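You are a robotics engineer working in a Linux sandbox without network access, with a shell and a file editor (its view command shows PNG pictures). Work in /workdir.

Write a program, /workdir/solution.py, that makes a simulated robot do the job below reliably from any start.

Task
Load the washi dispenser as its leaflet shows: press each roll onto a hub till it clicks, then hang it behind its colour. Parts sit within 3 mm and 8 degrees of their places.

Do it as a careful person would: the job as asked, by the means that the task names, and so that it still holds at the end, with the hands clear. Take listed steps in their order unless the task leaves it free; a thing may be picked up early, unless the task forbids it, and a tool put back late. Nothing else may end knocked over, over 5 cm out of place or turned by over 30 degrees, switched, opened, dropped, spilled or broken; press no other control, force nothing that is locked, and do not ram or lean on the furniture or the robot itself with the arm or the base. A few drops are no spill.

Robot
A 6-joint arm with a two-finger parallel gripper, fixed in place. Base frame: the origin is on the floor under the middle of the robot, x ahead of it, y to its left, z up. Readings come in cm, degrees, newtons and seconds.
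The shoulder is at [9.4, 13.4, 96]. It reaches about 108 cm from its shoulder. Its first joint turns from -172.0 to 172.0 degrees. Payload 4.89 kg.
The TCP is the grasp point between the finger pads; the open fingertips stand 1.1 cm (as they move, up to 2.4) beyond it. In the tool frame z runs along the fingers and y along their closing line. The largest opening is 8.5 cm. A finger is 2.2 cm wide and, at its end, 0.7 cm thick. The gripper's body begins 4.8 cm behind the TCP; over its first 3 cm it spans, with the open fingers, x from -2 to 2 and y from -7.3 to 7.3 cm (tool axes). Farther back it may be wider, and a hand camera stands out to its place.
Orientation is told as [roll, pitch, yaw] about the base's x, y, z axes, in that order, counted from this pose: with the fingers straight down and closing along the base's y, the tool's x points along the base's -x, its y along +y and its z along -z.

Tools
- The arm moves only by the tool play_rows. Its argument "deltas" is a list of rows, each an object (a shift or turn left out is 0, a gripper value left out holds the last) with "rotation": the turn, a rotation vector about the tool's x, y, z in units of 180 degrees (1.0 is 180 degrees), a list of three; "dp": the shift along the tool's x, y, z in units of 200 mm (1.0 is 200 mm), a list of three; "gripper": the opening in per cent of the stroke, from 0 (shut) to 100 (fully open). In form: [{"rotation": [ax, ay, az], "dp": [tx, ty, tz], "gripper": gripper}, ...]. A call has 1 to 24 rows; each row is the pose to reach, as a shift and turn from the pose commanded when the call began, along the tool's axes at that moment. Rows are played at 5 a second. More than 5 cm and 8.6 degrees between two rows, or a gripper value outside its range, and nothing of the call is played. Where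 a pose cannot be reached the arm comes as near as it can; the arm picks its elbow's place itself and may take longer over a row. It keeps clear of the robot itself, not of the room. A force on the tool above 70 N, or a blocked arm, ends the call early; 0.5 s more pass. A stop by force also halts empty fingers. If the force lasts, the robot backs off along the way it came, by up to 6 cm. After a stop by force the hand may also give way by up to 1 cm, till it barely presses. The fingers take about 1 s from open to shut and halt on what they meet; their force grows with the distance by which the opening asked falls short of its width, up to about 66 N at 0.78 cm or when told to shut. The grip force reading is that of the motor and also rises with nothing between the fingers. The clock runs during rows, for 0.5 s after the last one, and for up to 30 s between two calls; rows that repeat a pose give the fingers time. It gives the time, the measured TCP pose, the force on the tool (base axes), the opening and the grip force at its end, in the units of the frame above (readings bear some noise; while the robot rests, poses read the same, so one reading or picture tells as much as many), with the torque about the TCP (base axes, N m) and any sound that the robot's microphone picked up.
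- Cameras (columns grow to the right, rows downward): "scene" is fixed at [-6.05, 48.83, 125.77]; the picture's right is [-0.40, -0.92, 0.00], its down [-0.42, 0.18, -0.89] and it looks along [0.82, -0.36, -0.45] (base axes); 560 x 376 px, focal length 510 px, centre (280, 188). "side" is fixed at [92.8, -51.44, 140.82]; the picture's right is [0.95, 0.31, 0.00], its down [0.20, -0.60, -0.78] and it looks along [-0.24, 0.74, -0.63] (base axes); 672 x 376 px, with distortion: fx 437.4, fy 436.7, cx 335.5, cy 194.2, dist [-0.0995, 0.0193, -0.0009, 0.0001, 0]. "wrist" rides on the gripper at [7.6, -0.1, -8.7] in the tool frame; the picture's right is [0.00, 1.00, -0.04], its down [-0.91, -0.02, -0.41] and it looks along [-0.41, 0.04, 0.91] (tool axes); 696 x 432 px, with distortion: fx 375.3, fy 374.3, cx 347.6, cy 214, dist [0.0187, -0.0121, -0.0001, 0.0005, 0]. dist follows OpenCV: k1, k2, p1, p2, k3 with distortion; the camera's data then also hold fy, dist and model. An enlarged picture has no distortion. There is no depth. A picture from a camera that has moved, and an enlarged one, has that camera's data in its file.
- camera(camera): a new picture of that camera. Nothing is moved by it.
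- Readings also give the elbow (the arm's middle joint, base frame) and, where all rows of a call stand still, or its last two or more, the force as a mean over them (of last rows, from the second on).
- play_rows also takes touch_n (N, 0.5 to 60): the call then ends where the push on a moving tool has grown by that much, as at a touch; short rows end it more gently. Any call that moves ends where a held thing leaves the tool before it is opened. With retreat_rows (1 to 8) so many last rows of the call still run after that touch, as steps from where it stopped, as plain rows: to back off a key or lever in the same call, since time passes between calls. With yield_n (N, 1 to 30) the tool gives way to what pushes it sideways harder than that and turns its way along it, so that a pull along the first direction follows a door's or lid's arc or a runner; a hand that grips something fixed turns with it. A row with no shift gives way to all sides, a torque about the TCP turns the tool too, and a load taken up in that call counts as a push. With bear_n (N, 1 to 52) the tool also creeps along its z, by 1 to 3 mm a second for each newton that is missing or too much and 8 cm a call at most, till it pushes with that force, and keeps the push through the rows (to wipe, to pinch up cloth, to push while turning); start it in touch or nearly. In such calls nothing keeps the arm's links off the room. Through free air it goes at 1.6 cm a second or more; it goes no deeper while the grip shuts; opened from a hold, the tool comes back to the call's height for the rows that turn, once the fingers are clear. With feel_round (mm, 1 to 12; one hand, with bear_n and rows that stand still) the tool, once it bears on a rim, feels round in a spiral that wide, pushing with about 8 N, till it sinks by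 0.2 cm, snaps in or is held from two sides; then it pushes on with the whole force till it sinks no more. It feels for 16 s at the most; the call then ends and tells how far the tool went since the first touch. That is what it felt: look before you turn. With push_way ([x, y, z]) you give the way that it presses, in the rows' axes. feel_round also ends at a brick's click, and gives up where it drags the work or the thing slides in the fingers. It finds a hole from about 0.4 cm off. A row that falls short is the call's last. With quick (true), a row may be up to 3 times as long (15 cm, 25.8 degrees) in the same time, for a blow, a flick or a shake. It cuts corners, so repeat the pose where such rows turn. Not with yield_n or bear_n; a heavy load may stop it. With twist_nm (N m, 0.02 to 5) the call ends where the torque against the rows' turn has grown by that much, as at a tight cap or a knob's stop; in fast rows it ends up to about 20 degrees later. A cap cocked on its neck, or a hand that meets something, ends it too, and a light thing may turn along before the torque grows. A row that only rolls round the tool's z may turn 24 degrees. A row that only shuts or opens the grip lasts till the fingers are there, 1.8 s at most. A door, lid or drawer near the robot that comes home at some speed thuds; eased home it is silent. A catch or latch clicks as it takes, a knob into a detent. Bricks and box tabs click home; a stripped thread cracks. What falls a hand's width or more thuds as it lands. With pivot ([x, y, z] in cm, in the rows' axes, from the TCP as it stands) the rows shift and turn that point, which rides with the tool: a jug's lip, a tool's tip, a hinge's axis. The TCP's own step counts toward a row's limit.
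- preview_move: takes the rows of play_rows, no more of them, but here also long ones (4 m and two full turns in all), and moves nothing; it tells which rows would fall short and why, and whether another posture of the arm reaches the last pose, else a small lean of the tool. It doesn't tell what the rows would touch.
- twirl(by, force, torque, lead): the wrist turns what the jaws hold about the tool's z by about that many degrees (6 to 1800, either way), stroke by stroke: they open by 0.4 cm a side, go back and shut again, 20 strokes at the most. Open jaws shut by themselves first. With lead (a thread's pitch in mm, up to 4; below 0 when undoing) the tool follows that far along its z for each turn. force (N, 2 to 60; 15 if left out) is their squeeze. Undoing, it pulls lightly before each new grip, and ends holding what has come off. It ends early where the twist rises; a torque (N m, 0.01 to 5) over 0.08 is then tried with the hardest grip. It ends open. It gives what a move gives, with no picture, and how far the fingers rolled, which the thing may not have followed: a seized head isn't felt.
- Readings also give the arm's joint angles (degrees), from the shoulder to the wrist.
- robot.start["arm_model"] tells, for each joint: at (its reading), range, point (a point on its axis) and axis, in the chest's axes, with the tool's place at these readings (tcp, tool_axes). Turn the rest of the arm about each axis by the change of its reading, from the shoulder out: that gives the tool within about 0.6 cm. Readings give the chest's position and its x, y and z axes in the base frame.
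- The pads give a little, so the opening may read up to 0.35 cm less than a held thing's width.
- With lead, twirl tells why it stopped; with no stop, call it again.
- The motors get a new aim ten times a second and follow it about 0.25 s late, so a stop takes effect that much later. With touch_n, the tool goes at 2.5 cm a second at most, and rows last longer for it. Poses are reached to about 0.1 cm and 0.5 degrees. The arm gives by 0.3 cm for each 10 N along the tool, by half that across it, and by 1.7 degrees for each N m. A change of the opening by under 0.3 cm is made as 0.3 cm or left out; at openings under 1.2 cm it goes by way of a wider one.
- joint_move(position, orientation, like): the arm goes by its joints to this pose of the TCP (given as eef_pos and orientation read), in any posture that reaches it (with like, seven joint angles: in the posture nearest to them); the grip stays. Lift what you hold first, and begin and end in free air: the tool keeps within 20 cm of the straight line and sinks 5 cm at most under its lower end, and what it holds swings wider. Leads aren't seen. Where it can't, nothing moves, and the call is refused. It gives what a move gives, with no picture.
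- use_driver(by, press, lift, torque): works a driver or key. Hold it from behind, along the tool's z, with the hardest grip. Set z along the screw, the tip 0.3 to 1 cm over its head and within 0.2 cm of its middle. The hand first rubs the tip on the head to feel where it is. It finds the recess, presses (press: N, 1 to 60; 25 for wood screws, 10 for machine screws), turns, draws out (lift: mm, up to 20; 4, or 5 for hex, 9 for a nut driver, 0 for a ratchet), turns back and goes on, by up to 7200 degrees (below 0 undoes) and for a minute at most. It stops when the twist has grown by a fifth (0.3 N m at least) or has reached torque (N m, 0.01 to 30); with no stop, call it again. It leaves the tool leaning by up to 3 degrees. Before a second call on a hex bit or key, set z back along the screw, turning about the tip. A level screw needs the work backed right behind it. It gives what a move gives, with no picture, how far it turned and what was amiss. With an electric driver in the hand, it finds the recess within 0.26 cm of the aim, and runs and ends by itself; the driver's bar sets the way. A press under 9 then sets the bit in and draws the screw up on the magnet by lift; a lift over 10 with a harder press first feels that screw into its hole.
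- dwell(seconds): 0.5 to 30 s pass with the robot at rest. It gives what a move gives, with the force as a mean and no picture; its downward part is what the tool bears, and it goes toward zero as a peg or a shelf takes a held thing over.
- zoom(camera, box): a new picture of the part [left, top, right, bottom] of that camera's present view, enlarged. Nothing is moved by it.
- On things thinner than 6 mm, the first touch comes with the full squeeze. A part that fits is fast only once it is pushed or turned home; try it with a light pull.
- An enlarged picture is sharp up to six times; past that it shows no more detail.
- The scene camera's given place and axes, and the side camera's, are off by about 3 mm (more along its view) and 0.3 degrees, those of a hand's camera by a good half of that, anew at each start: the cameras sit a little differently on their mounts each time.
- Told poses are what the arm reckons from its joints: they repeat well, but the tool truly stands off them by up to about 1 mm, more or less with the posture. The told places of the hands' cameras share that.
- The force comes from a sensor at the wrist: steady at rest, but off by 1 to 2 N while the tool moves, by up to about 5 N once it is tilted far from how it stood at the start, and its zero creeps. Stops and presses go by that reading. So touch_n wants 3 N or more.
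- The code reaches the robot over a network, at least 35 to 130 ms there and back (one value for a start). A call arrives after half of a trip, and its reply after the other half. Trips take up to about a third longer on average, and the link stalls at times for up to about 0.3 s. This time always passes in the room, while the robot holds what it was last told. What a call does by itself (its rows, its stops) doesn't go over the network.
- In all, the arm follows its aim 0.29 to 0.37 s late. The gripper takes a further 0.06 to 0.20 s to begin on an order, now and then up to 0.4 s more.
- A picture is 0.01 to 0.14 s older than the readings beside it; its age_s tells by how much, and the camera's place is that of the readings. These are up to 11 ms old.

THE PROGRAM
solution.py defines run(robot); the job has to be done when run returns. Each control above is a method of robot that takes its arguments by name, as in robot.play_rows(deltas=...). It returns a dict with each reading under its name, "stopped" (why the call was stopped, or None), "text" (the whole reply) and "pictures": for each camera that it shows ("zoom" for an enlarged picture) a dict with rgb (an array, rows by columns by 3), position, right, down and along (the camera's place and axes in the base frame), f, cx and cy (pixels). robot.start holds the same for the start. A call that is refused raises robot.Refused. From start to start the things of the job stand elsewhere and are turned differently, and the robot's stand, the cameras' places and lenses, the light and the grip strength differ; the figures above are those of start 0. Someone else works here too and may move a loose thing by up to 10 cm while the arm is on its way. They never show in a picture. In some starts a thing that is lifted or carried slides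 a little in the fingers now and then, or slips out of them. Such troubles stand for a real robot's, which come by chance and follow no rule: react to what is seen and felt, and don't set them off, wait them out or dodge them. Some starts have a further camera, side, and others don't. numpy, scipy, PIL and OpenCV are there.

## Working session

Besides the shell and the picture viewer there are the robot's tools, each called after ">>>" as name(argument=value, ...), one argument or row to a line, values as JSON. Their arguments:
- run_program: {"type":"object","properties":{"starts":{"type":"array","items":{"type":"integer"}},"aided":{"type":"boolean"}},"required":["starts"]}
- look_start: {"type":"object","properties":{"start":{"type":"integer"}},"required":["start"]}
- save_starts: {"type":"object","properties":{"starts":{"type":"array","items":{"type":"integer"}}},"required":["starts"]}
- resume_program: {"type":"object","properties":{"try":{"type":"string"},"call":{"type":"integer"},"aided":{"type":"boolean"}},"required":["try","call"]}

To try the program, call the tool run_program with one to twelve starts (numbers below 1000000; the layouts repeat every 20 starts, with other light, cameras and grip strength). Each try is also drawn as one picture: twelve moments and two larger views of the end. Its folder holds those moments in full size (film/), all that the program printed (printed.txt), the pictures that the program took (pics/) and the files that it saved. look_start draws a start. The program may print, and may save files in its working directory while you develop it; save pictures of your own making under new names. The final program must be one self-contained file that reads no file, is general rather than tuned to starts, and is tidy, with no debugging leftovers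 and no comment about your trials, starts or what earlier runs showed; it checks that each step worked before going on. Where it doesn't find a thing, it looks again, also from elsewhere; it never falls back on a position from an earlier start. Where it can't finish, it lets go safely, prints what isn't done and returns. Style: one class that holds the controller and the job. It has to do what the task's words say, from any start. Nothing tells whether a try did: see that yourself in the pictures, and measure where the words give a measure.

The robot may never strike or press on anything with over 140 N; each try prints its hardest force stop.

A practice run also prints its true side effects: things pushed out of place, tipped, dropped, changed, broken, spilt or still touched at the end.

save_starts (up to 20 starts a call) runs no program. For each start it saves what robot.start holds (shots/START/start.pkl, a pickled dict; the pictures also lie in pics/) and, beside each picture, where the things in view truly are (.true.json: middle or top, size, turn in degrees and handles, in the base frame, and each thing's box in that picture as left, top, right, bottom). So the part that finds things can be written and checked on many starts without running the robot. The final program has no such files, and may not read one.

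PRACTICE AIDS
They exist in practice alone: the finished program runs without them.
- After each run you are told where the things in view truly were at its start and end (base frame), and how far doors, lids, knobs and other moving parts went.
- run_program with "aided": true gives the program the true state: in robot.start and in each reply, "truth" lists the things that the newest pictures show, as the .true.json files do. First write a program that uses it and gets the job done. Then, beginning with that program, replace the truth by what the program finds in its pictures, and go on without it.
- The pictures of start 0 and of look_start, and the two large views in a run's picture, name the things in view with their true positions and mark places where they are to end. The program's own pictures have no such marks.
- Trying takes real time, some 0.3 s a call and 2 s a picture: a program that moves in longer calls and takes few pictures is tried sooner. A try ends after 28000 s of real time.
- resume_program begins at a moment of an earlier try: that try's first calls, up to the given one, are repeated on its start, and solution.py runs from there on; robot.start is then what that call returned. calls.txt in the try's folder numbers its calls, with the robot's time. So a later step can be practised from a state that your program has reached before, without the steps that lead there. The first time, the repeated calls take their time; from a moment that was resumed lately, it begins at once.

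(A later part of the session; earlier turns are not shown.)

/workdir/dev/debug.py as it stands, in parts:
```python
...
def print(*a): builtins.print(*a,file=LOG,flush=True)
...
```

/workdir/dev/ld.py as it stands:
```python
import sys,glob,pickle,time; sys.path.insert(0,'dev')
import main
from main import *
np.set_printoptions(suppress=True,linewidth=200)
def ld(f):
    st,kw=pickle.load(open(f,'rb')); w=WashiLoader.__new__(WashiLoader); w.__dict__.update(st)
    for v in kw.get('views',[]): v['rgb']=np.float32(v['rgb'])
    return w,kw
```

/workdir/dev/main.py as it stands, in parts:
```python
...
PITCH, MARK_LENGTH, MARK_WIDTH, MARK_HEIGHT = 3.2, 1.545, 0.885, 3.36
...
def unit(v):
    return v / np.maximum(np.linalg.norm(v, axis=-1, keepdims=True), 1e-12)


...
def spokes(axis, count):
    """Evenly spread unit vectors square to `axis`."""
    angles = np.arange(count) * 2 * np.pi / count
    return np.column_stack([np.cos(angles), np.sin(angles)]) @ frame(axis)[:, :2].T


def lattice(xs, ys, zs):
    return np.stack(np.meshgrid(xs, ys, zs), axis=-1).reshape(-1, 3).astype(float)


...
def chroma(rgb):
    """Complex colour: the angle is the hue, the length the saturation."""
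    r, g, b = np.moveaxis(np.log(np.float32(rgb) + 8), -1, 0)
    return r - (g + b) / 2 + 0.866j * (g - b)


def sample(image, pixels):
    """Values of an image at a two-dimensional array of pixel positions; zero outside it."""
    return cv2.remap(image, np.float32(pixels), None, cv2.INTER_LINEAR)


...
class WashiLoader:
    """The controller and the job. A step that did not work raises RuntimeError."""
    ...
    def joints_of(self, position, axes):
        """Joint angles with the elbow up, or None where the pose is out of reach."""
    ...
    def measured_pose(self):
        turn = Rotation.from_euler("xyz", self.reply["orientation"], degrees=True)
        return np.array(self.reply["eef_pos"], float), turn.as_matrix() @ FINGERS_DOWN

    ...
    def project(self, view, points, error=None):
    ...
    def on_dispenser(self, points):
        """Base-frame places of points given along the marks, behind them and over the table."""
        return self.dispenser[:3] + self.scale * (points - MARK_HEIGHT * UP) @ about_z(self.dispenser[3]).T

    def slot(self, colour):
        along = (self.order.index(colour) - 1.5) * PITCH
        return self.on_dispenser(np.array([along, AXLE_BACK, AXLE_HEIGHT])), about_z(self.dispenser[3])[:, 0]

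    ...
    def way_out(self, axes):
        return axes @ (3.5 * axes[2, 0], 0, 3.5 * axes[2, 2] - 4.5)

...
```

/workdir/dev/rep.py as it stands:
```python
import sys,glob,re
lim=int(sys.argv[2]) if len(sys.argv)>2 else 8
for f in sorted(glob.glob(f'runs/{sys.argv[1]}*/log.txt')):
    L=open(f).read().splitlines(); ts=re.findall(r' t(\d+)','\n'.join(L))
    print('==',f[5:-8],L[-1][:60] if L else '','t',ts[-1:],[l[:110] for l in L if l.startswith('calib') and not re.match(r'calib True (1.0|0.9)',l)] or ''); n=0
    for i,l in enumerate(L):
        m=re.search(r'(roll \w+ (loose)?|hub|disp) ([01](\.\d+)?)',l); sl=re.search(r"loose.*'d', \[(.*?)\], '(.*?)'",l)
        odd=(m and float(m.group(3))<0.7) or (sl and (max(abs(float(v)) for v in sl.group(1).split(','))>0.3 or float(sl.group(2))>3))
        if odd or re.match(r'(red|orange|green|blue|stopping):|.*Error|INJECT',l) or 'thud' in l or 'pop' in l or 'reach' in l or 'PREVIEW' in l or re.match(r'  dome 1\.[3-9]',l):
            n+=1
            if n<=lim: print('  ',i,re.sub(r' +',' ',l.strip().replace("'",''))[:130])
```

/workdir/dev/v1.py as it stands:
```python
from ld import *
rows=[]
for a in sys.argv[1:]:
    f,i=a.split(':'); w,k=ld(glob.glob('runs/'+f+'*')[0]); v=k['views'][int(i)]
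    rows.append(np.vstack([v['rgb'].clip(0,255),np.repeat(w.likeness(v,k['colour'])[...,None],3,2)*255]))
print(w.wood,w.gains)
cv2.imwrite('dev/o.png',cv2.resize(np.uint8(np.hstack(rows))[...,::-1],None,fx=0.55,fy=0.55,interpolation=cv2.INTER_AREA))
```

>>> run_program(
  starts=[12,13,15,16,17,18,19,31],
  aided=true,
)

```text
start 12: the program ran to its end; ended at 493 s after 391 calls; force stops 0; side effects: none; picture: runs/022_start12/film.png
truly, at the start (base frame, cm): washi dispenser middle [70.1, 15.4, 76.0], turned -29.0 degrees; tape hub middle [35.5, 15.2, 76.0], turned 172.0 degrees; tape hub middle [40.4, 21.7, 76.0], turned -104.0 degrees; tape hub middle [42.1, 10.4, 76.0], turned 63.0 degrees; tape hub middle [46.9, 16.9, 76.0], turned -76.0 degrees; red washi roll middle [93.5, -1.2, 74.1], turned 173.0 degrees; orange washi roll middle [80.8, -14.8, 74.1], turned 123.0 degrees; green washi roll middle [80.4, -0.6, 74.1], turned -166.0 degrees; blue washi roll middle [65.6, -1.3, 74.1], turned 139.0 degrees; letter o block middle [39.5, 38.5, 74.9], turned -68.0 degrees; dispenser leaflet middle [83.0, 38.0, 86.8], turned -48.0 degrees; hub block middle [41.2, 16.0, 74.3], turned -36.0 degrees; letter r block middle [35.8, 47.6, 74.8], turned -64.0 degrees; letter v block middle [26.6, 48.2, 74.8], turned -63.0 degrees
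truly, at the end (base frame, cm): washi dispenser middle [70.0, 15.4, 76.0], turned -29.0 degrees; tape hub middle [74.7, 14.3, 77.6], turned 61.0 degrees; tape hub middle [72.0, 15.8, 77.6], turned -119.0 degrees; tape hub middle [66.5, 18.8, 77.6], turned -119.0 degrees; tape hub middle [69.2, 17.3, 77.6], turned 61.0 degrees; red washi roll middle [66.5, 18.8, 77.6], turned -119.0 degrees; orange washi roll middle [69.2, 17.3, 77.6], turned -119.0 degrees; green washi roll middle [72.0, 15.8, 77.6], turned 60.0 degrees; blue washi roll middle [74.7, 14.3, 77.6], turned 61.0 degrees; dispenser leaflet middle [83.0, 38.0, 86.8], turned -48.0 degrees; hub block middle [41.2, 16.0, 74.3], turned -36.0 degrees

start 13: the program ran to its end; ended at 500 s after 390 calls; force stops 0; side effects: none; picture: runs/022_start13/film.png
truly, at the start (base frame, cm): washi dispenser middle [79.6, 20.6, 76.3], turned -174.0 degrees; tape hub middle [54.3, 31.8, 76.3], turned -94.0 degrees; tape hub middle [57.5, 39.4, 76.3], turned -142.0 degrees; tape hub middle [61.9, 28.7, 76.3], turned -63.0 degrees; tape hub middle [65.1, 36.2, 76.3], turned -28.0 degrees; red washi roll middle [93.8, 7.4, 74.4], turned 124.0 degrees; orange washi roll middle [86.6, 5.0, 74.4], turned -128.0 degrees; green washi roll middle [97.5, 18.5, 74.4], turned 152.0 degrees; blue washi roll middle [104.1, 12.4, 74.4], turned 130.0 degrees; locking collar middle [37.3, 41.3, 74.1], turned -60.0 degrees; letter v block middle [32.0, 53.2, 75.0], turned -78.0 degrees; letter r block middle [40.8, 50.0, 75.0], turned -55.0 degrees; type holder middle [21.2, 54.5, 74.9], turned -12.0 degrees; letter o block middle [48.2, 51.3, 75.2], turned -83.0 degrees; stamp leaflet middle [33.8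, 75.0, 86.6], turned -30.0 degrees
truly, at the end (base frame, cm): washi dispenser middle [79.6, 20.6, 76.3], turned -174.0 degrees; tape hub middle [81.3, 19.4, 78.0], turned -84.0 degrees; tape hub middle [75.0, 18.8, 78.0], turned -84.0 degrees; tape hub middle [84.5, 19.8, 78.0], turned 96.0 degrees; tape hub middle [78.1, 19.1, 78.0], turned 97.0 degrees; red washi roll middle [84.5, 19.8, 78.0], turned -84.0 degrees; orange washi roll middle [81.3, 19.4, 78.0], turned -84.0 degrees; green washi roll middle [78.1, 19.1, 78.0], turned 97.0 degrees; blue washi roll middle [75.0, 18.8, 78.0], turned 96.0 degrees; dispenser leaflet middle [89.4, 41.7, 86.6], turned -27.0 degrees; hub block middle [59.7, 34.1, 74.5], turned -23.0 degrees

start 15: the program ran to its end; ended at 723 s after 553 calls; force stops 0; side effects: none; picture: runs/022_start15/film.png
truly, at the start (base frame, cm): washi dispenser middle [58.4, -2.7, 76.2], turned -50.0 degrees; tape hub middle [42.3, 15.6, 76.2], turned -103.0 degrees; tape hub middle [50.3, 17.9, 76.2], turned 175.0 degrees; tape hub middle [44.5, 7.6, 76.2], turned 77.0 degrees; tape hub middle [52.5, 9.9, 76.2], turned 2.0 degrees; red washi roll middle [86.1, -22.8, 74.2], turned 100.0 degrees; orange washi roll middle [70.3, -32.1, 74.2], turned 43.0 degrees; green washi roll middle [70.6, -16.8, 74.2], turned 130.0 degrees; blue washi roll middle [76.5, -11.2, 74.2], turned 112.0 degrees; hub block middle [47.4, 12.7, 74.3], turned -74.0 degrees; dispenser leaflet middle [90.5, 8.5, 87.0], turned -26.0 degrees; letter o block middle [42.7, 31.1, 74.9], turned 5.0 degrees
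truly, at the end (base frame, cm): washi dispenser middle [51.0, -5.4, 76.2], turned -49.0 degrees; tape hub middle [55.1, -8.2, 77.8], turned 40.0 degrees; tape hub middle [51.0, -3.2, 77.8], turned -139.0 degrees; tape hub middle [48.8, -0.8, 77.8], turned -139.0 degrees; tape hub middle [53.0, -5.7, 77.8], turned 41.0 degrees; red washi roll middle [48.8, -0.8, 77.8], turned -139.0 degrees; orange washi roll middle [51.0, -3.2, 77.8], turned -139.0 degrees; green washi roll middle [53.0, -5.7, 77.8], turned -139.0 degrees; blue washi roll middle [55.1, -8.2, 77.8], turned -140.0 degrees; hub block middle [47.4, 12.7, 74.3], turned -74.0 degrees; letter o block middle [42.7, 31.1, 74.9], turned 5.0 degrees; dispenser leaflet middle [90.5, 8.5, 87.0], turned -26.0 degrees

start 16: the program ran to its end; ended at 527 s after 392 calls; force stops 0; side effects: none; picture: runs/022_start16/film.png
truly, at the start (base frame, cm): washi dispenser middle [66.4, -13.9, 75.3], turned 2.0 degrees; tape hub middle [54.5, 5.9, 75.3], turned 98.0 degrees; tape hub middle [62.4, 7.7, 75.3], turned 72.0 degrees; tape hub middle [56.3, -2.0, 75.3], turned -76.0 degrees; tape hub middle [64.2, -0.2, 75.3], turned -124.0 degrees; red washi roll middle [94.5, -25.1, 73.3], turned -70.0 degrees; orange washi roll middle [83.8, -42.6, 73.3], turned -130.0 degrees; green washi roll middle [89.1, -20.5, 73.3], turned 170.0 degrees; blue washi roll middle [80.3, -30.2, 73.3], turned 104.0 degrees; hub block middle [59.4, 2.9, 73.5], turned -77.0 degrees
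truly, at the end (base frame, cm): washi dispenser middle [66.4, -13.9, 75.3], turned 2.0 degrees; tape hub middle [64.8, -12.7, 76.9], turned 92.0 degrees; tape hub middle [68.0, -12.6, 76.9], turned -88.0 degrees; tape hub middle [61.7, -12.8, 76.9], turned -88.0 degrees; tape hub middle [71.1, -12.5, 76.8], turned 92.0 degrees; red washi roll middle [61.7, -12.8, 76.9], turned 92.0 degrees; orange washi roll middle [64.8, -12.7, 76.9], turned -88.0 degrees; green washi roll middle [68.0, -12.6, 76.9], turned 92.0 degrees; blue washi roll middle [71.1, -12.5, 76.8], turned -88.0 degrees; hub block middle [59.4, 2.9, 73.5], turned -77.0 degrees; dispenser leaflet middle [95.3, 0.1, 86.3], turned -41.0 degrees; letter o block middle [59.9, 25.3, 74.1], turned -102.0 degrees

start 17: the program ran to its end; ended at 507 s after 379 calls; force stops 0; side effects: none; picture: runs/022_start17/film.png
truly, at the start (base frame, cm): washi dispenser middle [61.3, -2.1, 76.2], turned 22.0 degrees; tape hub middle [46.8, 22.6, 76.2], turned 123.0 degrees; tape hub middle [54.9, 23.2, 76.2], turned -108.0 degrees; tape hub middle [47.5, 14.5, 76.2], turned 0.0 degrees; tape hub middle [55.5, 15.2, 76.2], turned -31.0 degrees; red washi roll middle [73.8, -22.3, 74.2], turned 116.0 degrees; orange washi roll middle [67.8, -15.9, 74.2], turned 103.0 degrees; green washi roll middle [91.3, -2.0, 74.2], turned 111.0 degrees; blue washi roll middle [71.5, -10.5, 74.2], turned 99.0 degrees
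truly, at the end (base frame, cm): washi dispenser middle [61.3, -2.1, 76.2], turned 22.0 degrees; tape hub middle [65.3, 0.9, 77.7], turned -69.0 degrees; tape hub middle [59.4, -1.5, 77.7], turned 112.0 degrees; tape hub middle [62.3, -0.3, 77.7], turned -68.0 degrees; tape hub middle [56.4, -2.7, 77.7], turned 112.0 degrees; red washi roll middle [56.4, -2.7, 77.7], turned 112.0 degrees; orange washi roll middle [59.4, -1.5, 77.7], turned -68.0 degrees; green washi roll middle [62.3, -0.3, 77.7], turned -68.0 degrees; blue washi roll middle [65.3, 0.9, 77.7], turned -69.0 degrees; hub block middle [51.2, 18.9, 74.4], turned -85.0 degrees; dispenser leaflet middle [94.3, 19.9, 86.8], turned -36.0 degrees

start 18: the program ran to its end; ended at 501 s after 383 calls; force stops 0; side effects: none; picture: runs/022_start18/film.png
truly, at the start (base frame, cm): washi dispenser middle [66.4, -15.0, 74.8], turned 116.0 degrees; tape hub middle [46.2, 6.7, 74.8], turned -175.0 degrees; tape hub middle [54.2, 6.2, 74.8], turned -43.0 degrees; tape hub middle [45.6, -1.3, 74.8], turned -79.0 degrees; tape hub middle [53.7, -1.8, 74.8], turned -12.0 degrees; red washi roll middle [79.1, -38.4, 72.9], turned 91.0 degrees; orange washi roll middle [75.1, -30.3, 72.9], turned 151.0 degrees; green washi roll middle [59.2, -33.4, 72.9], turned 130.0 degrees; blue washi roll middle [88.8, -37.7, 72.9], turned 140.0 degrees; letter o block middle [49.4, 21.5, 73.6], turned -75.0 degrees; letter r block middle [53.0, 29.8, 73.5], turned -48.0 degrees; locking collar middle [41.1, 29.7, 72.7], turned -13.0 degrees; letter v block middle [40.2, 37.4, 73.6], turned -15.0 degrees; hub block middle [49.9, 2.5, 73.0], turned -94.0 degrees; stamp leaflet middle [55.9, 58.0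, 86.2], turned -42.0 degrees; type holder middle [27.9, 43.3, 73.6], turned -59.0 degrees
truly, at the end (base frame, cm): washi dispenser middle [66.4, -15.0, 74.8], turned 116.0 degrees; tape hub middle [63.3, -11.4, 76.4], turned 26.0 degrees; tape hub middle [64.6, -14.2, 76.4], turned -154.0 degrees; tape hub middle [67.4, -19.7, 76.4], turned 26.0 degrees; tape hub middle [66.0, -16.9, 76.4], turned 26.0 degrees; red washi roll middle [67.4, -19.7, 76.4], turned 26.0 degrees; orange washi roll middle [66.0, -16.9, 76.4], turned -154.0 degrees; green washi roll middle [64.6, -14.2, 76.4], turned 26.0 degrees; blue washi roll middle [63.3, -11.4, 76.4], turned -154.0 degrees; hub block middle [49.9, 2.5, 73.0], turned -94.0 degrees; dispenser leaflet middle [86.0, 7.2, 86.2], turned -76.0 degrees

start 19: the program ran to its end; ended at 590 s after 450 calls; force stops 0; side effects: none; picture: runs/022_start19/film.png
truly, at the start (base frame, cm): washi dispenser middle [75.8, -17.2, 76.1], turned 22.0 degrees; tape hub middle [50.1, 6.6, 76.1], turned 101.0 degrees; tape hub middle [52.5, 14.0, 76.1], turned 158.0 degrees; tape hub middle [57.5, 4.1, 76.1], turned 53.0 degrees; tape hub middle [60.0, 11.6, 76.1], turned -87.0 degrees; red washi roll middle [74.8, -32.5, 74.2], turned 156.0 degrees; orange washi roll middle [81.6, -29.4, 74.2], turned 114.0 degrees; green washi roll middle [89.7, -34.5, 74.2], turned 126.0 degrees; blue washi roll middle [64.8, -31.2, 74.2], turned -69.0 degrees; hub block middle [55.0, 9.1, 74.4], turned -18.0 degrees; dispenser leaflet middle [90.2, 12.7, 86.2], turned -70.0 degrees
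truly, at the end (base frame, cm): washi dispenser middle [75.8, -17.2, 76.1], turned 22.0 degrees; tape hub middle [74.0, -16.6, 77.6], turned 112.0 degrees; tape hub middle [79.6, -14.3, 77.6], turned -68.0 degrees; tape hub middle [71.2, -17.8, 77.6], turned -68.0 degrees; tape hub middle [76.7, -15.5, 77.6], turned -68.0 degrees; red washi roll middle [71.2, -17.8, 77.6], turned 112.0 degrees; orange washi roll middle [74.0, -16.6, 77.6], turned 112.0 degrees; green washi roll middle [76.7, -15.5, 77.6], turned -68.0 degrees; blue washi roll middle [79.6, -14.3, 77.6], turned 112.0 degrees; dispenser leaflet middle [90.2, 12.7, 86.2], turned -70.0 degrees; hub block middle [55.1, 9.1, 74.4], turned -18.0 degrees

start 31: the program ran to its end; ended at 709 s after 555 calls; force stops 0; side effects: none; picture: runs/022_start31/film.png
truly, at the start (base frame, cm): washi dispenser middle [79.8, -8.0, 75.0], turned -14.0 degrees; tape hub middle [63.3, 8.4, 75.0], turned -120.0 degrees; tape hub middle [70.1, 12.3, 75.0], turned 178.0 degrees; tape hub middle [67.2, 1.6, 75.0], turned -76.0 degrees; tape hub middle [73.9, 5.5, 75.0], turned -75.0 degrees; red washi roll middle [101.5, -23.1, 73.2], turned 127.0 degrees; orange washi roll middle [91.0, -18.4, 73.2], turned -49.0 degrees; green washi roll middle [82.9, -26.8, 73.2], turned -143.0 degrees; blue washi roll middle [93.7, -31.6, 73.2], turned 148.0 degrees; hub block middle [68.6, 6.9, 73.3], turned -60.0 degrees; locking collar middle [43.6, 27.5, 72.9], turned -86.0 degrees; letter o block middle [51.0, 34.6, 73.8], turned -54.0 degrees; letter r block middle [47.9, 40.9, 73.9], turned -64.0 degrees; letter v block middle [46.7, 48.5, 73.9], turned -84.0 degrees
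truly, at the end (base frame, cm): washi dispenser middle [79.8, -8.1, 75.0], turned -14.0 degrees; tape hub middle [78.6, -6.6, 76.5], turned 76.0 degrees; tape hub middle [81.6, -7.3, 76.5], turned 75.0 degrees; tape hub middle [75.7, -5.8, 76.5], turned -104.0 degrees; tape hub middle [84.5, -8.0, 76.5], turned -104.0 degrees; red washi roll middle [75.7, -5.8, 76.5], turned -104.0 degrees; orange washi roll middle [78.6, -6.6, 76.5], turned 76.0 degrees; green washi roll middle [81.6, -7.3, 76.5], turned 75.0 degrees; blue washi roll middle [84.5, -8.0, 76.5], turned 76.0 degrees; hub block middle [68.7, 6.9, 73.3], turned -60.0 degrees; dispenser leaflet middle [98.0, 12.7, 86.7], turned -53.0 degrees
```

```bash
cd /workdir; python dev/rep.py 022 10; grep -n "" runs/022_start15/log.txt | sed -n 17,48p | cut -c1-160
```

```text
== 022_start12 all four rolls are hung t ['423'] 
   19 d13 roll red loose 1.0 ([66.74, 18.78, 84.39], d, [0.11, 0.0, 0.31], 1.8) true [66.7, 18.8, 84.3]
== 022_start13 all four rolls are hung t ['429'] 
== 022_start15 all four rolls are hung t ['658'] 
   15 red: the fingers met something
   22 red: the fingers met something
   29 red: the fingers met something
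   36 red: the fingers met something
   48 d24 disp 0.0 [0.0, 0.0, 0.0, 0.0]
   49 orange: the dispenser isnt where it was
== 022_start16 all four rolls are hung t ['455'] 
== 022_start17 all four rolls are hung t ['434'] 
== 022_start18 all four rolls are hung t ['434'] 
== 022_start19 not done: the rolls red are not hung t ['469'] 
   26 d18 roll red loose 0.58 None true [71.2, -17.8, 77.6]
   54 d31 roll green loose 0.79 ([76.77, -15.54, 84.5], d, [-0.06, -0.02, 0.33], 3.6) true [76.8, -15.4, 84.6]
== 022_start31 all four rolls are hung t ['643'] 
   58 green: the roll isnt where it was
   61 d35 roll green loose 0.49 None true [81.6, -7.2, 76.5]
   88 blue: the roll isnt where it was
   90 dome 1.37
   91 d51 roll blue loose 0.39 None true [84.5, -8.0, 76.5]
17:  d10 body red [0.53, -0.4] ([[44.5, 7.63, 76.24], [0.01, 0.0, 1.0]], 'd', [0.01, 0.08, -1.5], '0.3') true [44.5, 7.6, 76.2] 0
18:  dome 4.38
19:  d11 roll red loose 0.99 ([44.5, 7.62, 76.24], 'd', [0.0, -0.01, -0.0], '0.4') true [44.5, 7.6, 76.2]
20:PICK red #140 t179
21:  d12 roll red  1.0 ([44.48, 7.55, 76.24], 'd', [-0.02, -0.07, 0.0], '0.0') true [44.5, 7.6, 76.2]
22:   #151 t198 [] stopped in row 13: TOUCH F [0.0, 1.1, 1.8] w 5.84
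23:red: the fingers met something
24:  d13 body red [0.53, -0.4] ([[44.49, 7.63, 76.23], [0.0, 0.01, 1.0]], 'd', [0.01, 0.09, -1.51], '0.3') true [44.5, 7.6, 76.2] 0
25:  dome 4.21
26:  d14 roll red loose 0.94 ([44.49, 7.64, 76.23], 'd', [0.0, 0.01, 0.01], '1.1') true [44.5, 7.6, 76.2]
27:PICK red #178 t231
28:  d15 roll red  1.0 ([44.49, 7.54, 76.23], 'd', [-0.01, -0.1, -0.01], '0.1') true [44.5, 7.6, 76.2]
29:   #189 t250 [] stopped in row 12: TOUCH F [-0.1, 0.6, 1.4] w 5.84
30:red: the fingers met something
31:  d16 body red [0.53, -0.4] ([[44.48, 7.62, 76.23], [0.01, 0.0, 1.0]], 'd', [-0.01, 0.08, -1.5], '0.4') true [44.5, 7.6, 76.2] 0
32:  dome 4.21
33:  d17 roll red loose 0.94 ([44.49, 7.61, 76.22], 'd', [0.01, -0.01, -0.01], '0.9') true [44.5, 7.6, 76.2]
34:PICK red #216 t283
35:  d18 roll red  1.0 ([44.5, 7.55, 76.22], 'd', [0.01, -0.06, 0.01], '0.0') true [44.5, 7.6, 76.2]
36:   #227 t302 [] stopped in row 14: TOUCH F [1.4, 3.9, 3.9] w 5.84
37:red: the fingers met something
38:PICK orange #230 t306
39:  d19 roll orange  1.0 ([70.3, -32.07, 74.25], 'd', [0.09, -0.18, 0.01], '0.0') true [70.3, -32.1, 74.2]
40:  in hand [[0.03, 0.0, 1.62], [-0.0, 0.0, -1.0]] w 4.72
41:  d20 roll orange loose 1.0 ([50.32, 17.78, 88.16], 'd', [-0.02, -0.05, -0.01], '0.5') true [50.4, 17.8, 88.1]
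42:  d21 hub 1.0 ([50.23, 17.91, 75.29], [-0.04, 0.01, -0.0])
43:   #253 t338 ['heard: snap'] stopped in row 16: TOUCH F [0.2, 0.1, 1.2] w 4.72
44:  lowered: off [-0.05, 0.02, 0.03] F [0.2, 0.1, 1.2]
45:PICK orange #257 t343
46:  d22 roll orange  1.0 ([50.21, 18.03, 76.22], 'd', [-0.03, 0.11, 0.0], '0.0') true [50.2, 17.9, 76.2]
47:  in hand [[-0.81, 0.0, 1.32], [0.91, 0.0, -0.42]] w 4.72
48:  d23 roll orange loose 0.93 ([58.26, -0.64, 84.18], 'd', [0.01, 0.0, 0.0], '0.4') true [58.2, -0.6, 84.1]
```

```bash
cd /workdir; grep -n "" runs/022_start19/log.txt | grep -E "body red|^2[2-7]:" | cut -c1-160; grep -n "" runs/022_start31/log.txt | sed -n '57,59p;87,89p' | cut -c1-160; python - <<'E'
import sys; sys.path.insert(0,'dev')
from ld import *
for d in ('d12','d15','d18','d22'):
    w,k=ld(glob.glob('runs/022_start15/'+d+'*')[0]); print(np.round(w.aim[0],2),np.round(w.aim[1][:,2],2),np.round(w.joints_of(*w.aim)),np.round(w.block,2),round(w.scale,3))
print(np.round(w.hubs,1), np.round(w.dispenser,1))
E
ls runs/022_start15/pics | sed -n 30,48p | tr '\n' ' '
```

```text
22:  eased 2.56(-0.1,0.7,1.0) 1.87(-0.4,-0.7,1.1) 1.87(-0.4,0.1,1.4) 1.56(0.6,-0.0,0.6) 1.28(0.8,0.7,0.6) 0.98(-0.1,-0.4,0.1) 0.98(0.0,0.0,0.0) 0.97(0.2,0.1,0.0
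23:  d15 disp 1.0 [-0.01, 0.01, -0.0, 0.36]
24:  d16 body red [0.19, -0.4] None true [71.2, -17.8, 77.6] 90
25:  d17 body red [0.45, -0.4] ([[71.19, -17.82, 77.69], [0.93, 0.37, 0.0]], 'd', [-0.2, -0.09, 0.13], '89.9') true [71.2, -17.8, 77.6] 90
26:  dome 3.13
27:  d18 roll red loose 0.58 None true [71.2, -17.8, 77.6]
77:  d44 body red [0.2, -0.39] None true [71.2, -17.8, 77.6] 90
81:  d48 body red [0.45, -0.4] ([[71.19, -17.8, 77.68], [0.93, 0.38, -0.0]], 'd', [-0.1, -0.09, 0.13], '90.2') true [71.2, -17.8, 77.6] 90
85:  d51 body red [0.17, -0.4] None true [71.2, -17.8, 77.6] 90
57:PICK green #317 t406
58:  d33 body green [0.6, 0.0] None true [81.6, -7.2, 76.5] 90
59:green: the roll isn't where it was
87:PICK blue #471 t606
88:  d49 body blue [0.6, 0.55] None true [84.5, -8.0, 76.5] 90
89:blue: the roll isn't where it was
[42.25  3.4  82.84] [ 0.42  0.8  -0.42] [-58.  11. 150. 115.  38.  36.] [ 47.4   12.76  75.29 195.92] 1.008
[41.86  3.56 82.74] [ 0.5   0.76 -0.41] [-61.  11. 155. 120.  36.  38.] [ 47.4   12.76  75.29 195.92] 1.008
[42.29  3.34 82.87] [ 0.4   0.81 -0.43] [-57.  11. 150. 115.  39.  36.] [ 47.4   12.76  75.29 195.92] 1.008
[51.11 22.69 82.82] [-0.16 -0.89 -0.42] [ 30.  43.  88.  77. 134. -27.] [ 47.4   12.76  75.29 195.92] 1.008
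[[42.3 15.6 75.3]
 [52.5  9.9 75.3]] [ 55.3  -5.2  76.9 -49.9]
044_wrist.png 047_wrist.json 047_wrist.png 050_wrist.json 050_wrist.png 054_wrist.json 054_wrist.png 057_wrist.json 057_wrist.png 061_wrist.json 061_wrist.png 062_zoom.json 062_zoom.png 066_wrist.json 066_wrist.png 067_zoom.json 067_zoom.png 073_wrist.json 073_wrist.png 
```

```bash
cd /workdir; python dev/v1.py 022_start19/d16:0 022_start19/d16:1 022_start31/d33:0 022_start31/d49:0; python - <<'E'
import cv2
im=cv2.imread('/workdir/dev/o.png'); print(im.shape)
E
```

```text
0.43009763956069946 [0.99776286 1.0216962  0.98205125]
(477, 1148, 3)Traceback (most recent call last):
  File "/workdir/dev/v1.py", line 7, in <module>
    cv2.imwrite('dev/o.png',cv2.resize(np.uint8(np.hstack(rows))[...,::-1],None,fx=0.55,fy=0.55,interpolation=cv2.INTER_AREA))
                                                ~~~~~~~~~^^^^^^
    return _nx.concatenate(arrs, 1, dtype=dtype, casting=casting)
           ~~~~~~~~~~~~~~~^^^^^^^^^^^^^^^^^^^^^^^^^^^^^^^^^^^^^^^
ValueError: all the input array dimensions except for the concatenation axis must match exactly, but along dimension 0, the array at index 0 has size 864 and the array at index 2 has size 868
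```

View /workdir/dev/o.png

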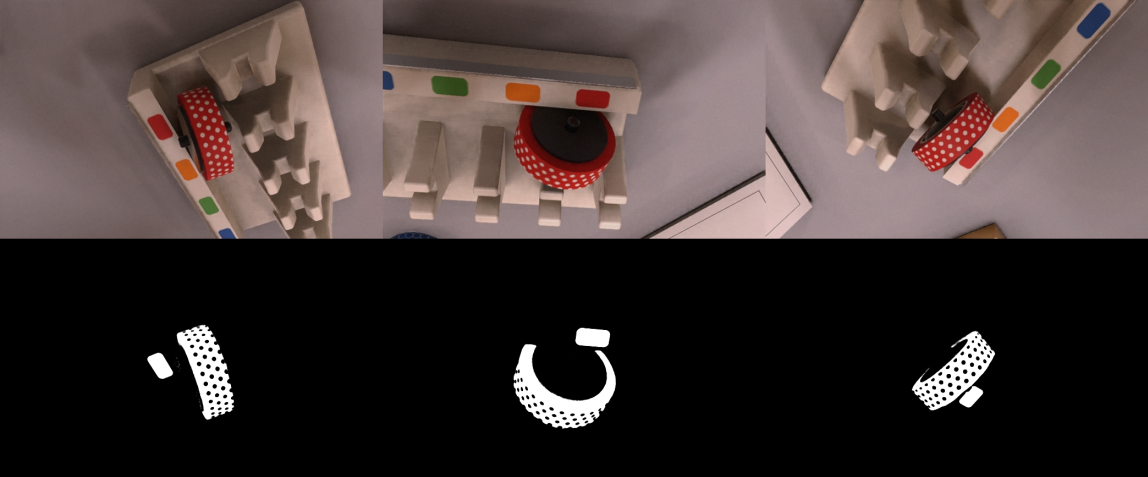

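```bash
cd /workdir; sed -i "s/np.hstack(rows)/np.hstack([r[:850] for r in rows])/; s/fx=0.55,fy=0.55/fx=0.45,fy=0.45/" dev/v1.py; python dev/v1.py 022_start19/d16:0 022_start19/d16:1 022_start31/d33:0 022_start31/d49:0
```

```text
0.43009763956069946 [0.99776286 1.0216962  0.98205125]
```

View /workdir/dev/o.png

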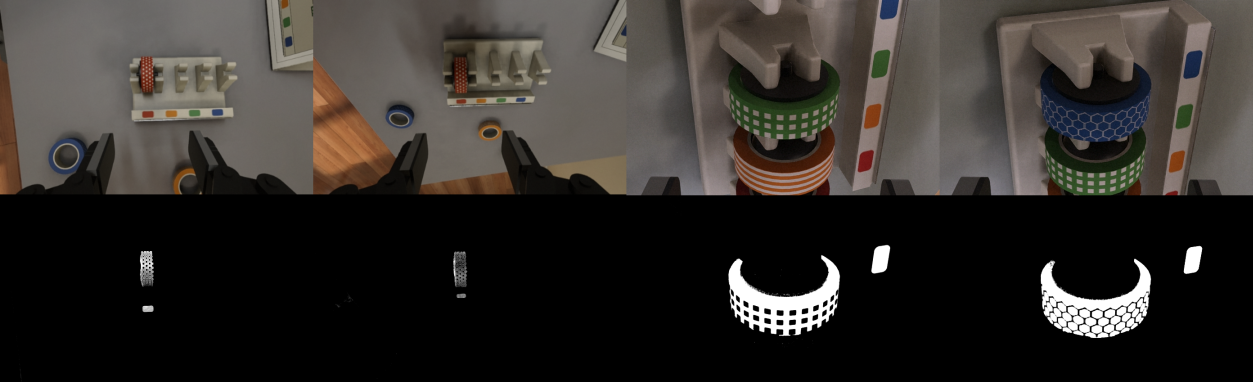

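```bash
cd /workdir; cat > dev/t10.py <<'E'
from ld import *
seen=set()
for f in sorted(glob.glob('runs/0*/d*_calib.pkl')):
    n=f.split('start')[1].split('/')[0]
    if n in seen or int(f[5:8])<int(sys.argv[1]): continue
    seen.add(n); w,k=ld(f)
    pts=w.on_dispenser(lattice((np.arange(4)-1.5)*PITCH,0,MARK_HEIGHT))[None]
    T=np.array([chroma(sample(cv2.GaussianBlur(v['rgb']*w.gains,(0,0),2),w.project(v,pts)))[0] for v in k['views']])
    t=T.mean(0); print(n,np.round(np.angle(t,deg=True)),'+-',np.round(abs(np.angle(T/t,deg=True)).max(0)),np.round(abs(t),2),'wood %.2f'%w.wood)
E
python dev/t10.py 0
```

```text
0 [ 15.  35.  63. 174.] +- [ 22.   8.  34. 162.] [0.33 0.42 0.2  0.01] wood 0.47
1 [   5.   37.  100. -147.] +- [2. 1. 8. 2.] [1.02 1.17 0.51 0.62] wood 0.35
11 [   3.   32.   84. -147.] +- [ 32.   5.  51. 178.] [0.64 0.75 0.38 0.29] wood 0.44
14 [  -0.   33.   96. -150.] +- [2. 2. 7. 0.] [1.07 1.19 0.55 0.66] wood 0.43
3 [   9.   37.   99. -143.] +- [ 5.  7. 19. 19.] [0.92 1.06 0.41 0.49] wood 0.40
5 [   2.   37.   94. -148.] +- [1. 1. 8. 2.] [1.24 1.48 0.67 0.74] wood 0.47
7 [   4.   33.   86. -148.] +- [25.  6. 28. 32.] [0.66 0.74 0.38 0.34] wood 0.38
4 [   2.   35.   94. -149.] +- [1. 1. 2. 2.] [1.24 1.37 0.61 0.7 ] wood 0.40
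10 [  13.   40.  101. -145.] +- [3. 2. 7. 2.] [1.34 1.54 0.56 0.69] wood 0.41
8 [   3.   40.   97. -149.] +- [1. 2. 7. 2.] [1.25 1.61 0.64 0.8 ] wood 0.44
9 [   6.   34.   98. -143.] +- [ 4.  4. 16. 10.] [0.82 0.96 0.42 0.49] wood 0.41
12 [  11.   41.   99. -146.] +- [ 18.   6.  49. 173.] [0.9  1.22 0.44 0.51] wood 0.36
13 [  16.   40.  104. -140.] +- [  6.   6.  48. 175.] [0.99 1.1  0.36 0.45] wood 0.46
15 [   1.   32.   99. -149.] +- [0. 3. 4. 1.] [1.   1.03 0.49 0.62] wood 0.37
16 [  23.   41.   70. -170.] +- [ 26.  17.  41. 155.] [0.34 0.38 0.2  0.04] wood 0.40
17 [  13.   41.  102. -146.] +- [2. 2. 6. 2.] [1.35 1.59 0.59 0.74] wood 0.36
18 [  16.   40.  101. -144.] +- [ 28.   6.  58. 171.] [0.85 0.93 0.35 0.43] wood 0.36
19 [  11.   39.   93. -151.] +- [ 40.   8.  47. 162.] [0.95 1.1  0.51 0.49] wood 0.43
31 [   1.   34.   98. -147.] +- [2. 2. 8. 3.] [1.11 1.21 0.55 0.68] wood 0.43
```

```bash
cd /workdir; cat > dev/t10.py <<'E'
from ld import *
seen=set()
for r in sorted(glob.glob('runs/0*')):
    n=r.split('start')[-1]; F=sorted(glob.glob(r+'/d*_disp.pkl'))
    if n in seen or int(r[5:8])<int(sys.argv[1]) or len(F)<5: continue
    seen.add(n); T=[]
    for f in F[:7]:
        w,k=ld(f); pts=w.on_dispenser(lattice((np.arange(4)-1.5)*PITCH,0,MARK_HEIGHT))[None]; v=k['views'][0]
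        T.append(chroma(sample(cv2.GaussianBlur(v['rgb']*w.gains,(0,0),2),w.project(v,pts)))[0])
    R={}
    for f in sorted(glob.glob(r+'/d*_body.pkl')):
        w,k=ld(f); c=k['colour']
        if len(k['views'])!=2 or c in R: continue
        ce,ax=w.slot(c); sp=spokes(ax,60); sp=sp[sp[:,2]>0.75]; pts=np.vstack([ce+w.scale*2.35*sp+t*ax for t in np.linspace(-.4,.4,9)])[None]
        R[c]=np.mean([chroma(sample(v['rgb']*w.gains,w.project(v,pts))).mean() for v in k['views']])
    t=np.mean(T,0); q=np.array(list(R.values())); print(n,np.round(np.angle(t,deg=True)),np.round(abs(t),2),'wood %.2f'%w.wood,np.round(np.angle(q,deg=True)),np.round(abs(q),2))
E
python dev/t10.py 0
```

```text
0 [   4.   36.   97. -146.] [1.12 1.34 0.54 0.66] wood 0.47 [] []
1 [   5.   37.  100. -147.] [1.02 1.16 0.51 0.61] wood 0.35 [] []
11 [  -0.   34.   98. -148.] [1.19 1.36 0.62 0.75] wood 0.44 [] []
14 [   0.   33.   96. -150.] [1.06 1.18 0.53 0.52] wood 0.43 [] []
3 [   8.   38.  102. -144.] [1.12 1.28 0.5  0.67] wood 0.40 [] []
5 [   2.   37.   95. -148.] [1.24 1.49 0.66 0.75] wood 0.47 [] []
7 [   1.   35.   94. -150.] [1.17 1.24 0.59 0.67] wood 0.38 [] []
4 [   2.   35.   96. -148.] [1.23 1.35 0.58 0.59] wood 0.40 [   2.   30.   90. -149.] [0.85 0.63 0.39 0.54]
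10 [  13.   40.  101. -145.] [1.33 1.54 0.56 0.69] wood 0.41 [  10.   34.   94. -146.] [0.79 0.52 0.34 0.48]
8 [   3.   40.   97. -149.] [1.25 1.62 0.64 0.79] wood 0.44 [-150.   31.   36.   94.] [0.56 0.12 0.11 0.38]
9 [   5.   36.  100. -144.] [0.97 1.1  0.47 0.62] wood 0.41 [  11.   33.   99. -142.] [0.77 0.53 0.3  0.49]
12 [  10.   41.  104. -146.] [1.23 1.6  0.57 0.72] wood 0.36 [  19.   37.   97. -141.] [0.9  0.62 0.31 0.49]
13 [  16.   40.  108. -141.] [1.2  1.32 0.44 0.61] wood 0.46 [  13.   34.   99. -142.] [0.85 0.53 0.3  0.49]
15 [   2.   33.   96. -150.] [0.89 0.92 0.45 0.5 ] wood 0.37 [  31.   95. -146.   44.] [0.49 0.33 0.49 0.1 ]
16 [  12.   40.  102. -146.] [1.17 1.5  0.58 0.61] wood 0.40 [  16.   39.   95. -146.] [0.91 0.74 0.36 0.5 ]
17 [  13.   41.  102. -145.] [1.35 1.59 0.59 0.74] wood 0.36 [   7.   36.   94. -148.] [0.86 0.66 0.38 0.48]
18 [  15.   40.  107. -143.] [1.13 1.27 0.46 0.64] wood 0.36 [  17.   35.   96. -142.] [0.83 0.54 0.29 0.48]
19 [   9.   40.   99. -149.] [1.27 1.46 0.63 0.73] wood 0.43 [  20.   38.   96. -142.] [0.83 0.54 0.33 0.45]
31 [   1.   34.   99. -147.] [1.14 1.24 0.55 0.7 ] wood 0.43 [  -1.   27.   93. -148.] [0.8  0.55 0.33 0.55]
```

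```bash
cd /workdir; sed -n 141,153p runs/022_start15/calls.txt | tr '\n' ';'; cat dev/main.py > solution.py; cat >> solution.py <<'E'
def run(robot):
    w=WashiLoader.__new__(WashiLoader); w.reply=robot.start; p,a=w.measured_pose(); print(np.round(p,2),robot.start['wrist_force'],robot.start['torque'],np.round((np.array([44.5,7.62,76.23])-p)@a,2))
    ims=[robot.camera(camera='wrist')['pictures']['wrist']['rgb'],robot.camera(camera='scene')['pictures']['scene']['rgb']]
    cv2.imwrite('o.png',np.hstack([cv2.resize(i,(660,420)) for i in ims])[...,::-1])
    d=-unit(w.way_out(a))*0.1
    for i in range(6):
        r=robot.play_rows(deltas=[{'dp':(d@a/20).tolist()}]*4); print(r['eef_pos'],r['wrist_force'],r['torque'])
E
```

```text
141 181.6 s preview_move;142 186.6 s play_rows;143 186.7 s preview_move;144 189.7 s play_rows;145 189.8 s camera;146 189.9 s zoom;147 191.4 s play_rows;148 192.8 s play_rows;149 194.3 s play_rows;150 194.3 s preview_move;151 197.5 s play_rows;152 198.5 s play_rows;153 198.6 s preview_move;
```

>>> resume_program(
  try="022_start15",
  call=151,
)

```text
start 15: the program ran to its end; ended at 206 s after 8 calls; force stops 0; side effects: washi stand is still touched; picture: runs/023_start15/film.png
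truly, at the start (base frame, cm): washi dispenser middle [58.4, -2.7, 76.2], turned -50.0 degrees; tape hub middle [42.3, 15.6, 76.2], turned -103.0 degrees; tape hub middle [50.3, 17.9, 76.2], turned 175.0 degrees; tape hub middle [44.5, 7.6, 76.2], turned 77.0 degrees; tape hub middle [52.5, 9.9, 76.2], turned 2.0 degrees; red washi roll middle [86.1, -22.8, 74.2], turned 100.0 degrees; orange washi roll middle [70.3, -32.1, 74.2], turned 43.0 degrees; green washi roll middle [70.6, -16.8, 74.2], turned 130.0 degrees; blue washi roll middle [76.5, -11.2, 74.2], turned 112.0 degrees; hub block middle [47.4, 12.7, 74.3], turned -74.0 degrees; dispenser leaflet middle [90.5, 8.5, 87.0], turned -26.0 degrees; letter o block middle [42.7, 31.1, 74.9], turned 5.0 degrees
truly, at the end (base frame, cm): washi dispenser middle [51.0, -5.4, 76.2], turned -49.0 degrees; tape hub middle [42.3, 15.6, 76.2], turned -103.0 degrees; tape hub middle [50.3, 17.9, 76.2], turned 175.0 degrees; tape hub middle [44.5, 7.6, 76.2], turned 77.0 degrees; tape hub middle [52.5, 9.9, 76.2], turned 2.0 degrees; red washi roll middle [44.5, 7.6, 76.2], turned 120.0 degrees; orange washi roll middle [70.3, -32.1, 74.2], turned 43.0 degrees; green washi roll middle [70.6, -16.8, 74.2], turned 130.0 degrees; blue washi roll middle [76.5, -11.2, 74.2], turned 112.0 degrees; hub block middle [47.4, 12.7, 74.3], turned -74.0 degrees; letter o block middle [42.7, 31.1, 74.9], turned 5.0 degrees; locking collar middle [26.5, 31.6, 73.9], turned -59.0 degrees; letter r block middle [34.2, 41.5, 74.8], turned -18.0 degrees; letter v block middle [29.9, 44.5, 74.9], turned -4.0 degrees
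[43.69  6.2  78.55] [0.0, 1.1, 1.8] [-0.22, 0.1, -0.11] [-1.39  0.06  2.48]
[43.69, 6.19, 78.51] [-0.3, 1.7, 4.5] [-0.37, 0.01, -0.09]
[43.78, 6.23, 78.44] [0.1, 1.4, 4.6] [-0.38, 0.02, -0.06]
[43.83, 6.28, 78.39] [0.0, 2.0, 5.8] [-0.43, -0.02, -0.04]
[43.87, 6.33, 78.32] [-1.1, 2.3, 7.9] [-0.59, -0.09, -0.12]
[43.87, 6.39, 78.28] [-0.4, 1.7, 8.4] [-0.62, -0.08, -0.1]
[43.87, 6.39, 78.28] [-0.2, 1.6, 8.4] [-0.61, -0.08, -0.07]
```

View /workdir/runs/023_start15/o.png

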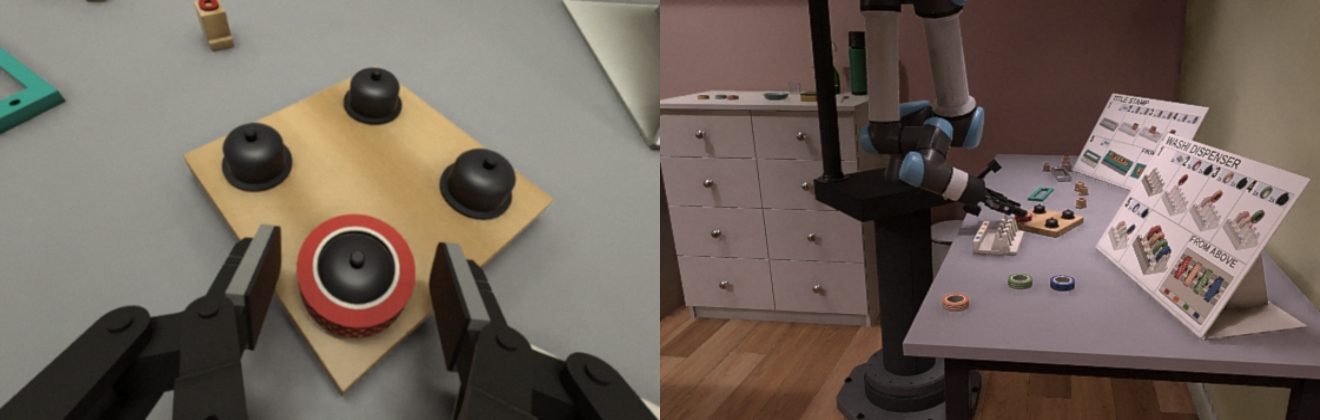

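```bash
cd /workdir && wc -l dev/*.py && cat dev/build.sh
```

```text
    51 dev/base.py
    34 dev/col.py
    99 dev/debug.py
    26 dev/e1.py
    26 dev/e2.py
    28 dev/e3.py
    21 dev/e4.py
     8 dev/ed.py
    21 dev/exp.py
    58 dev/geo.py
    10 dev/kin_test.py
     8 dev/ld.py
  1351 dev/main.py
   695 dev/main_half1.py
  1199 dev/main_v1.py
    14 dev/mont.py
    11 dev/rep.py
    22 dev/summ.py
    11 dev/summ2.py
    24 dev/t1.py
    16 dev/t10.py
    35 dev/t2.py
    18 dev/t3.py
     5 dev/t4.py
     9 dev/t5.py
    10 dev/t6.py
     7 dev/t7.py
    12 dev/t8.py
     7 dev/t9.py
     7 dev/v1.py
    23 dev/v2.py
  3866 total
cd /workdir; cat dev/main.py dev/debug.py > solution.py; [ -n "$1" ] && echo "INJECT.update($1)" >> solution.py; python -m py_compile solution.py
```

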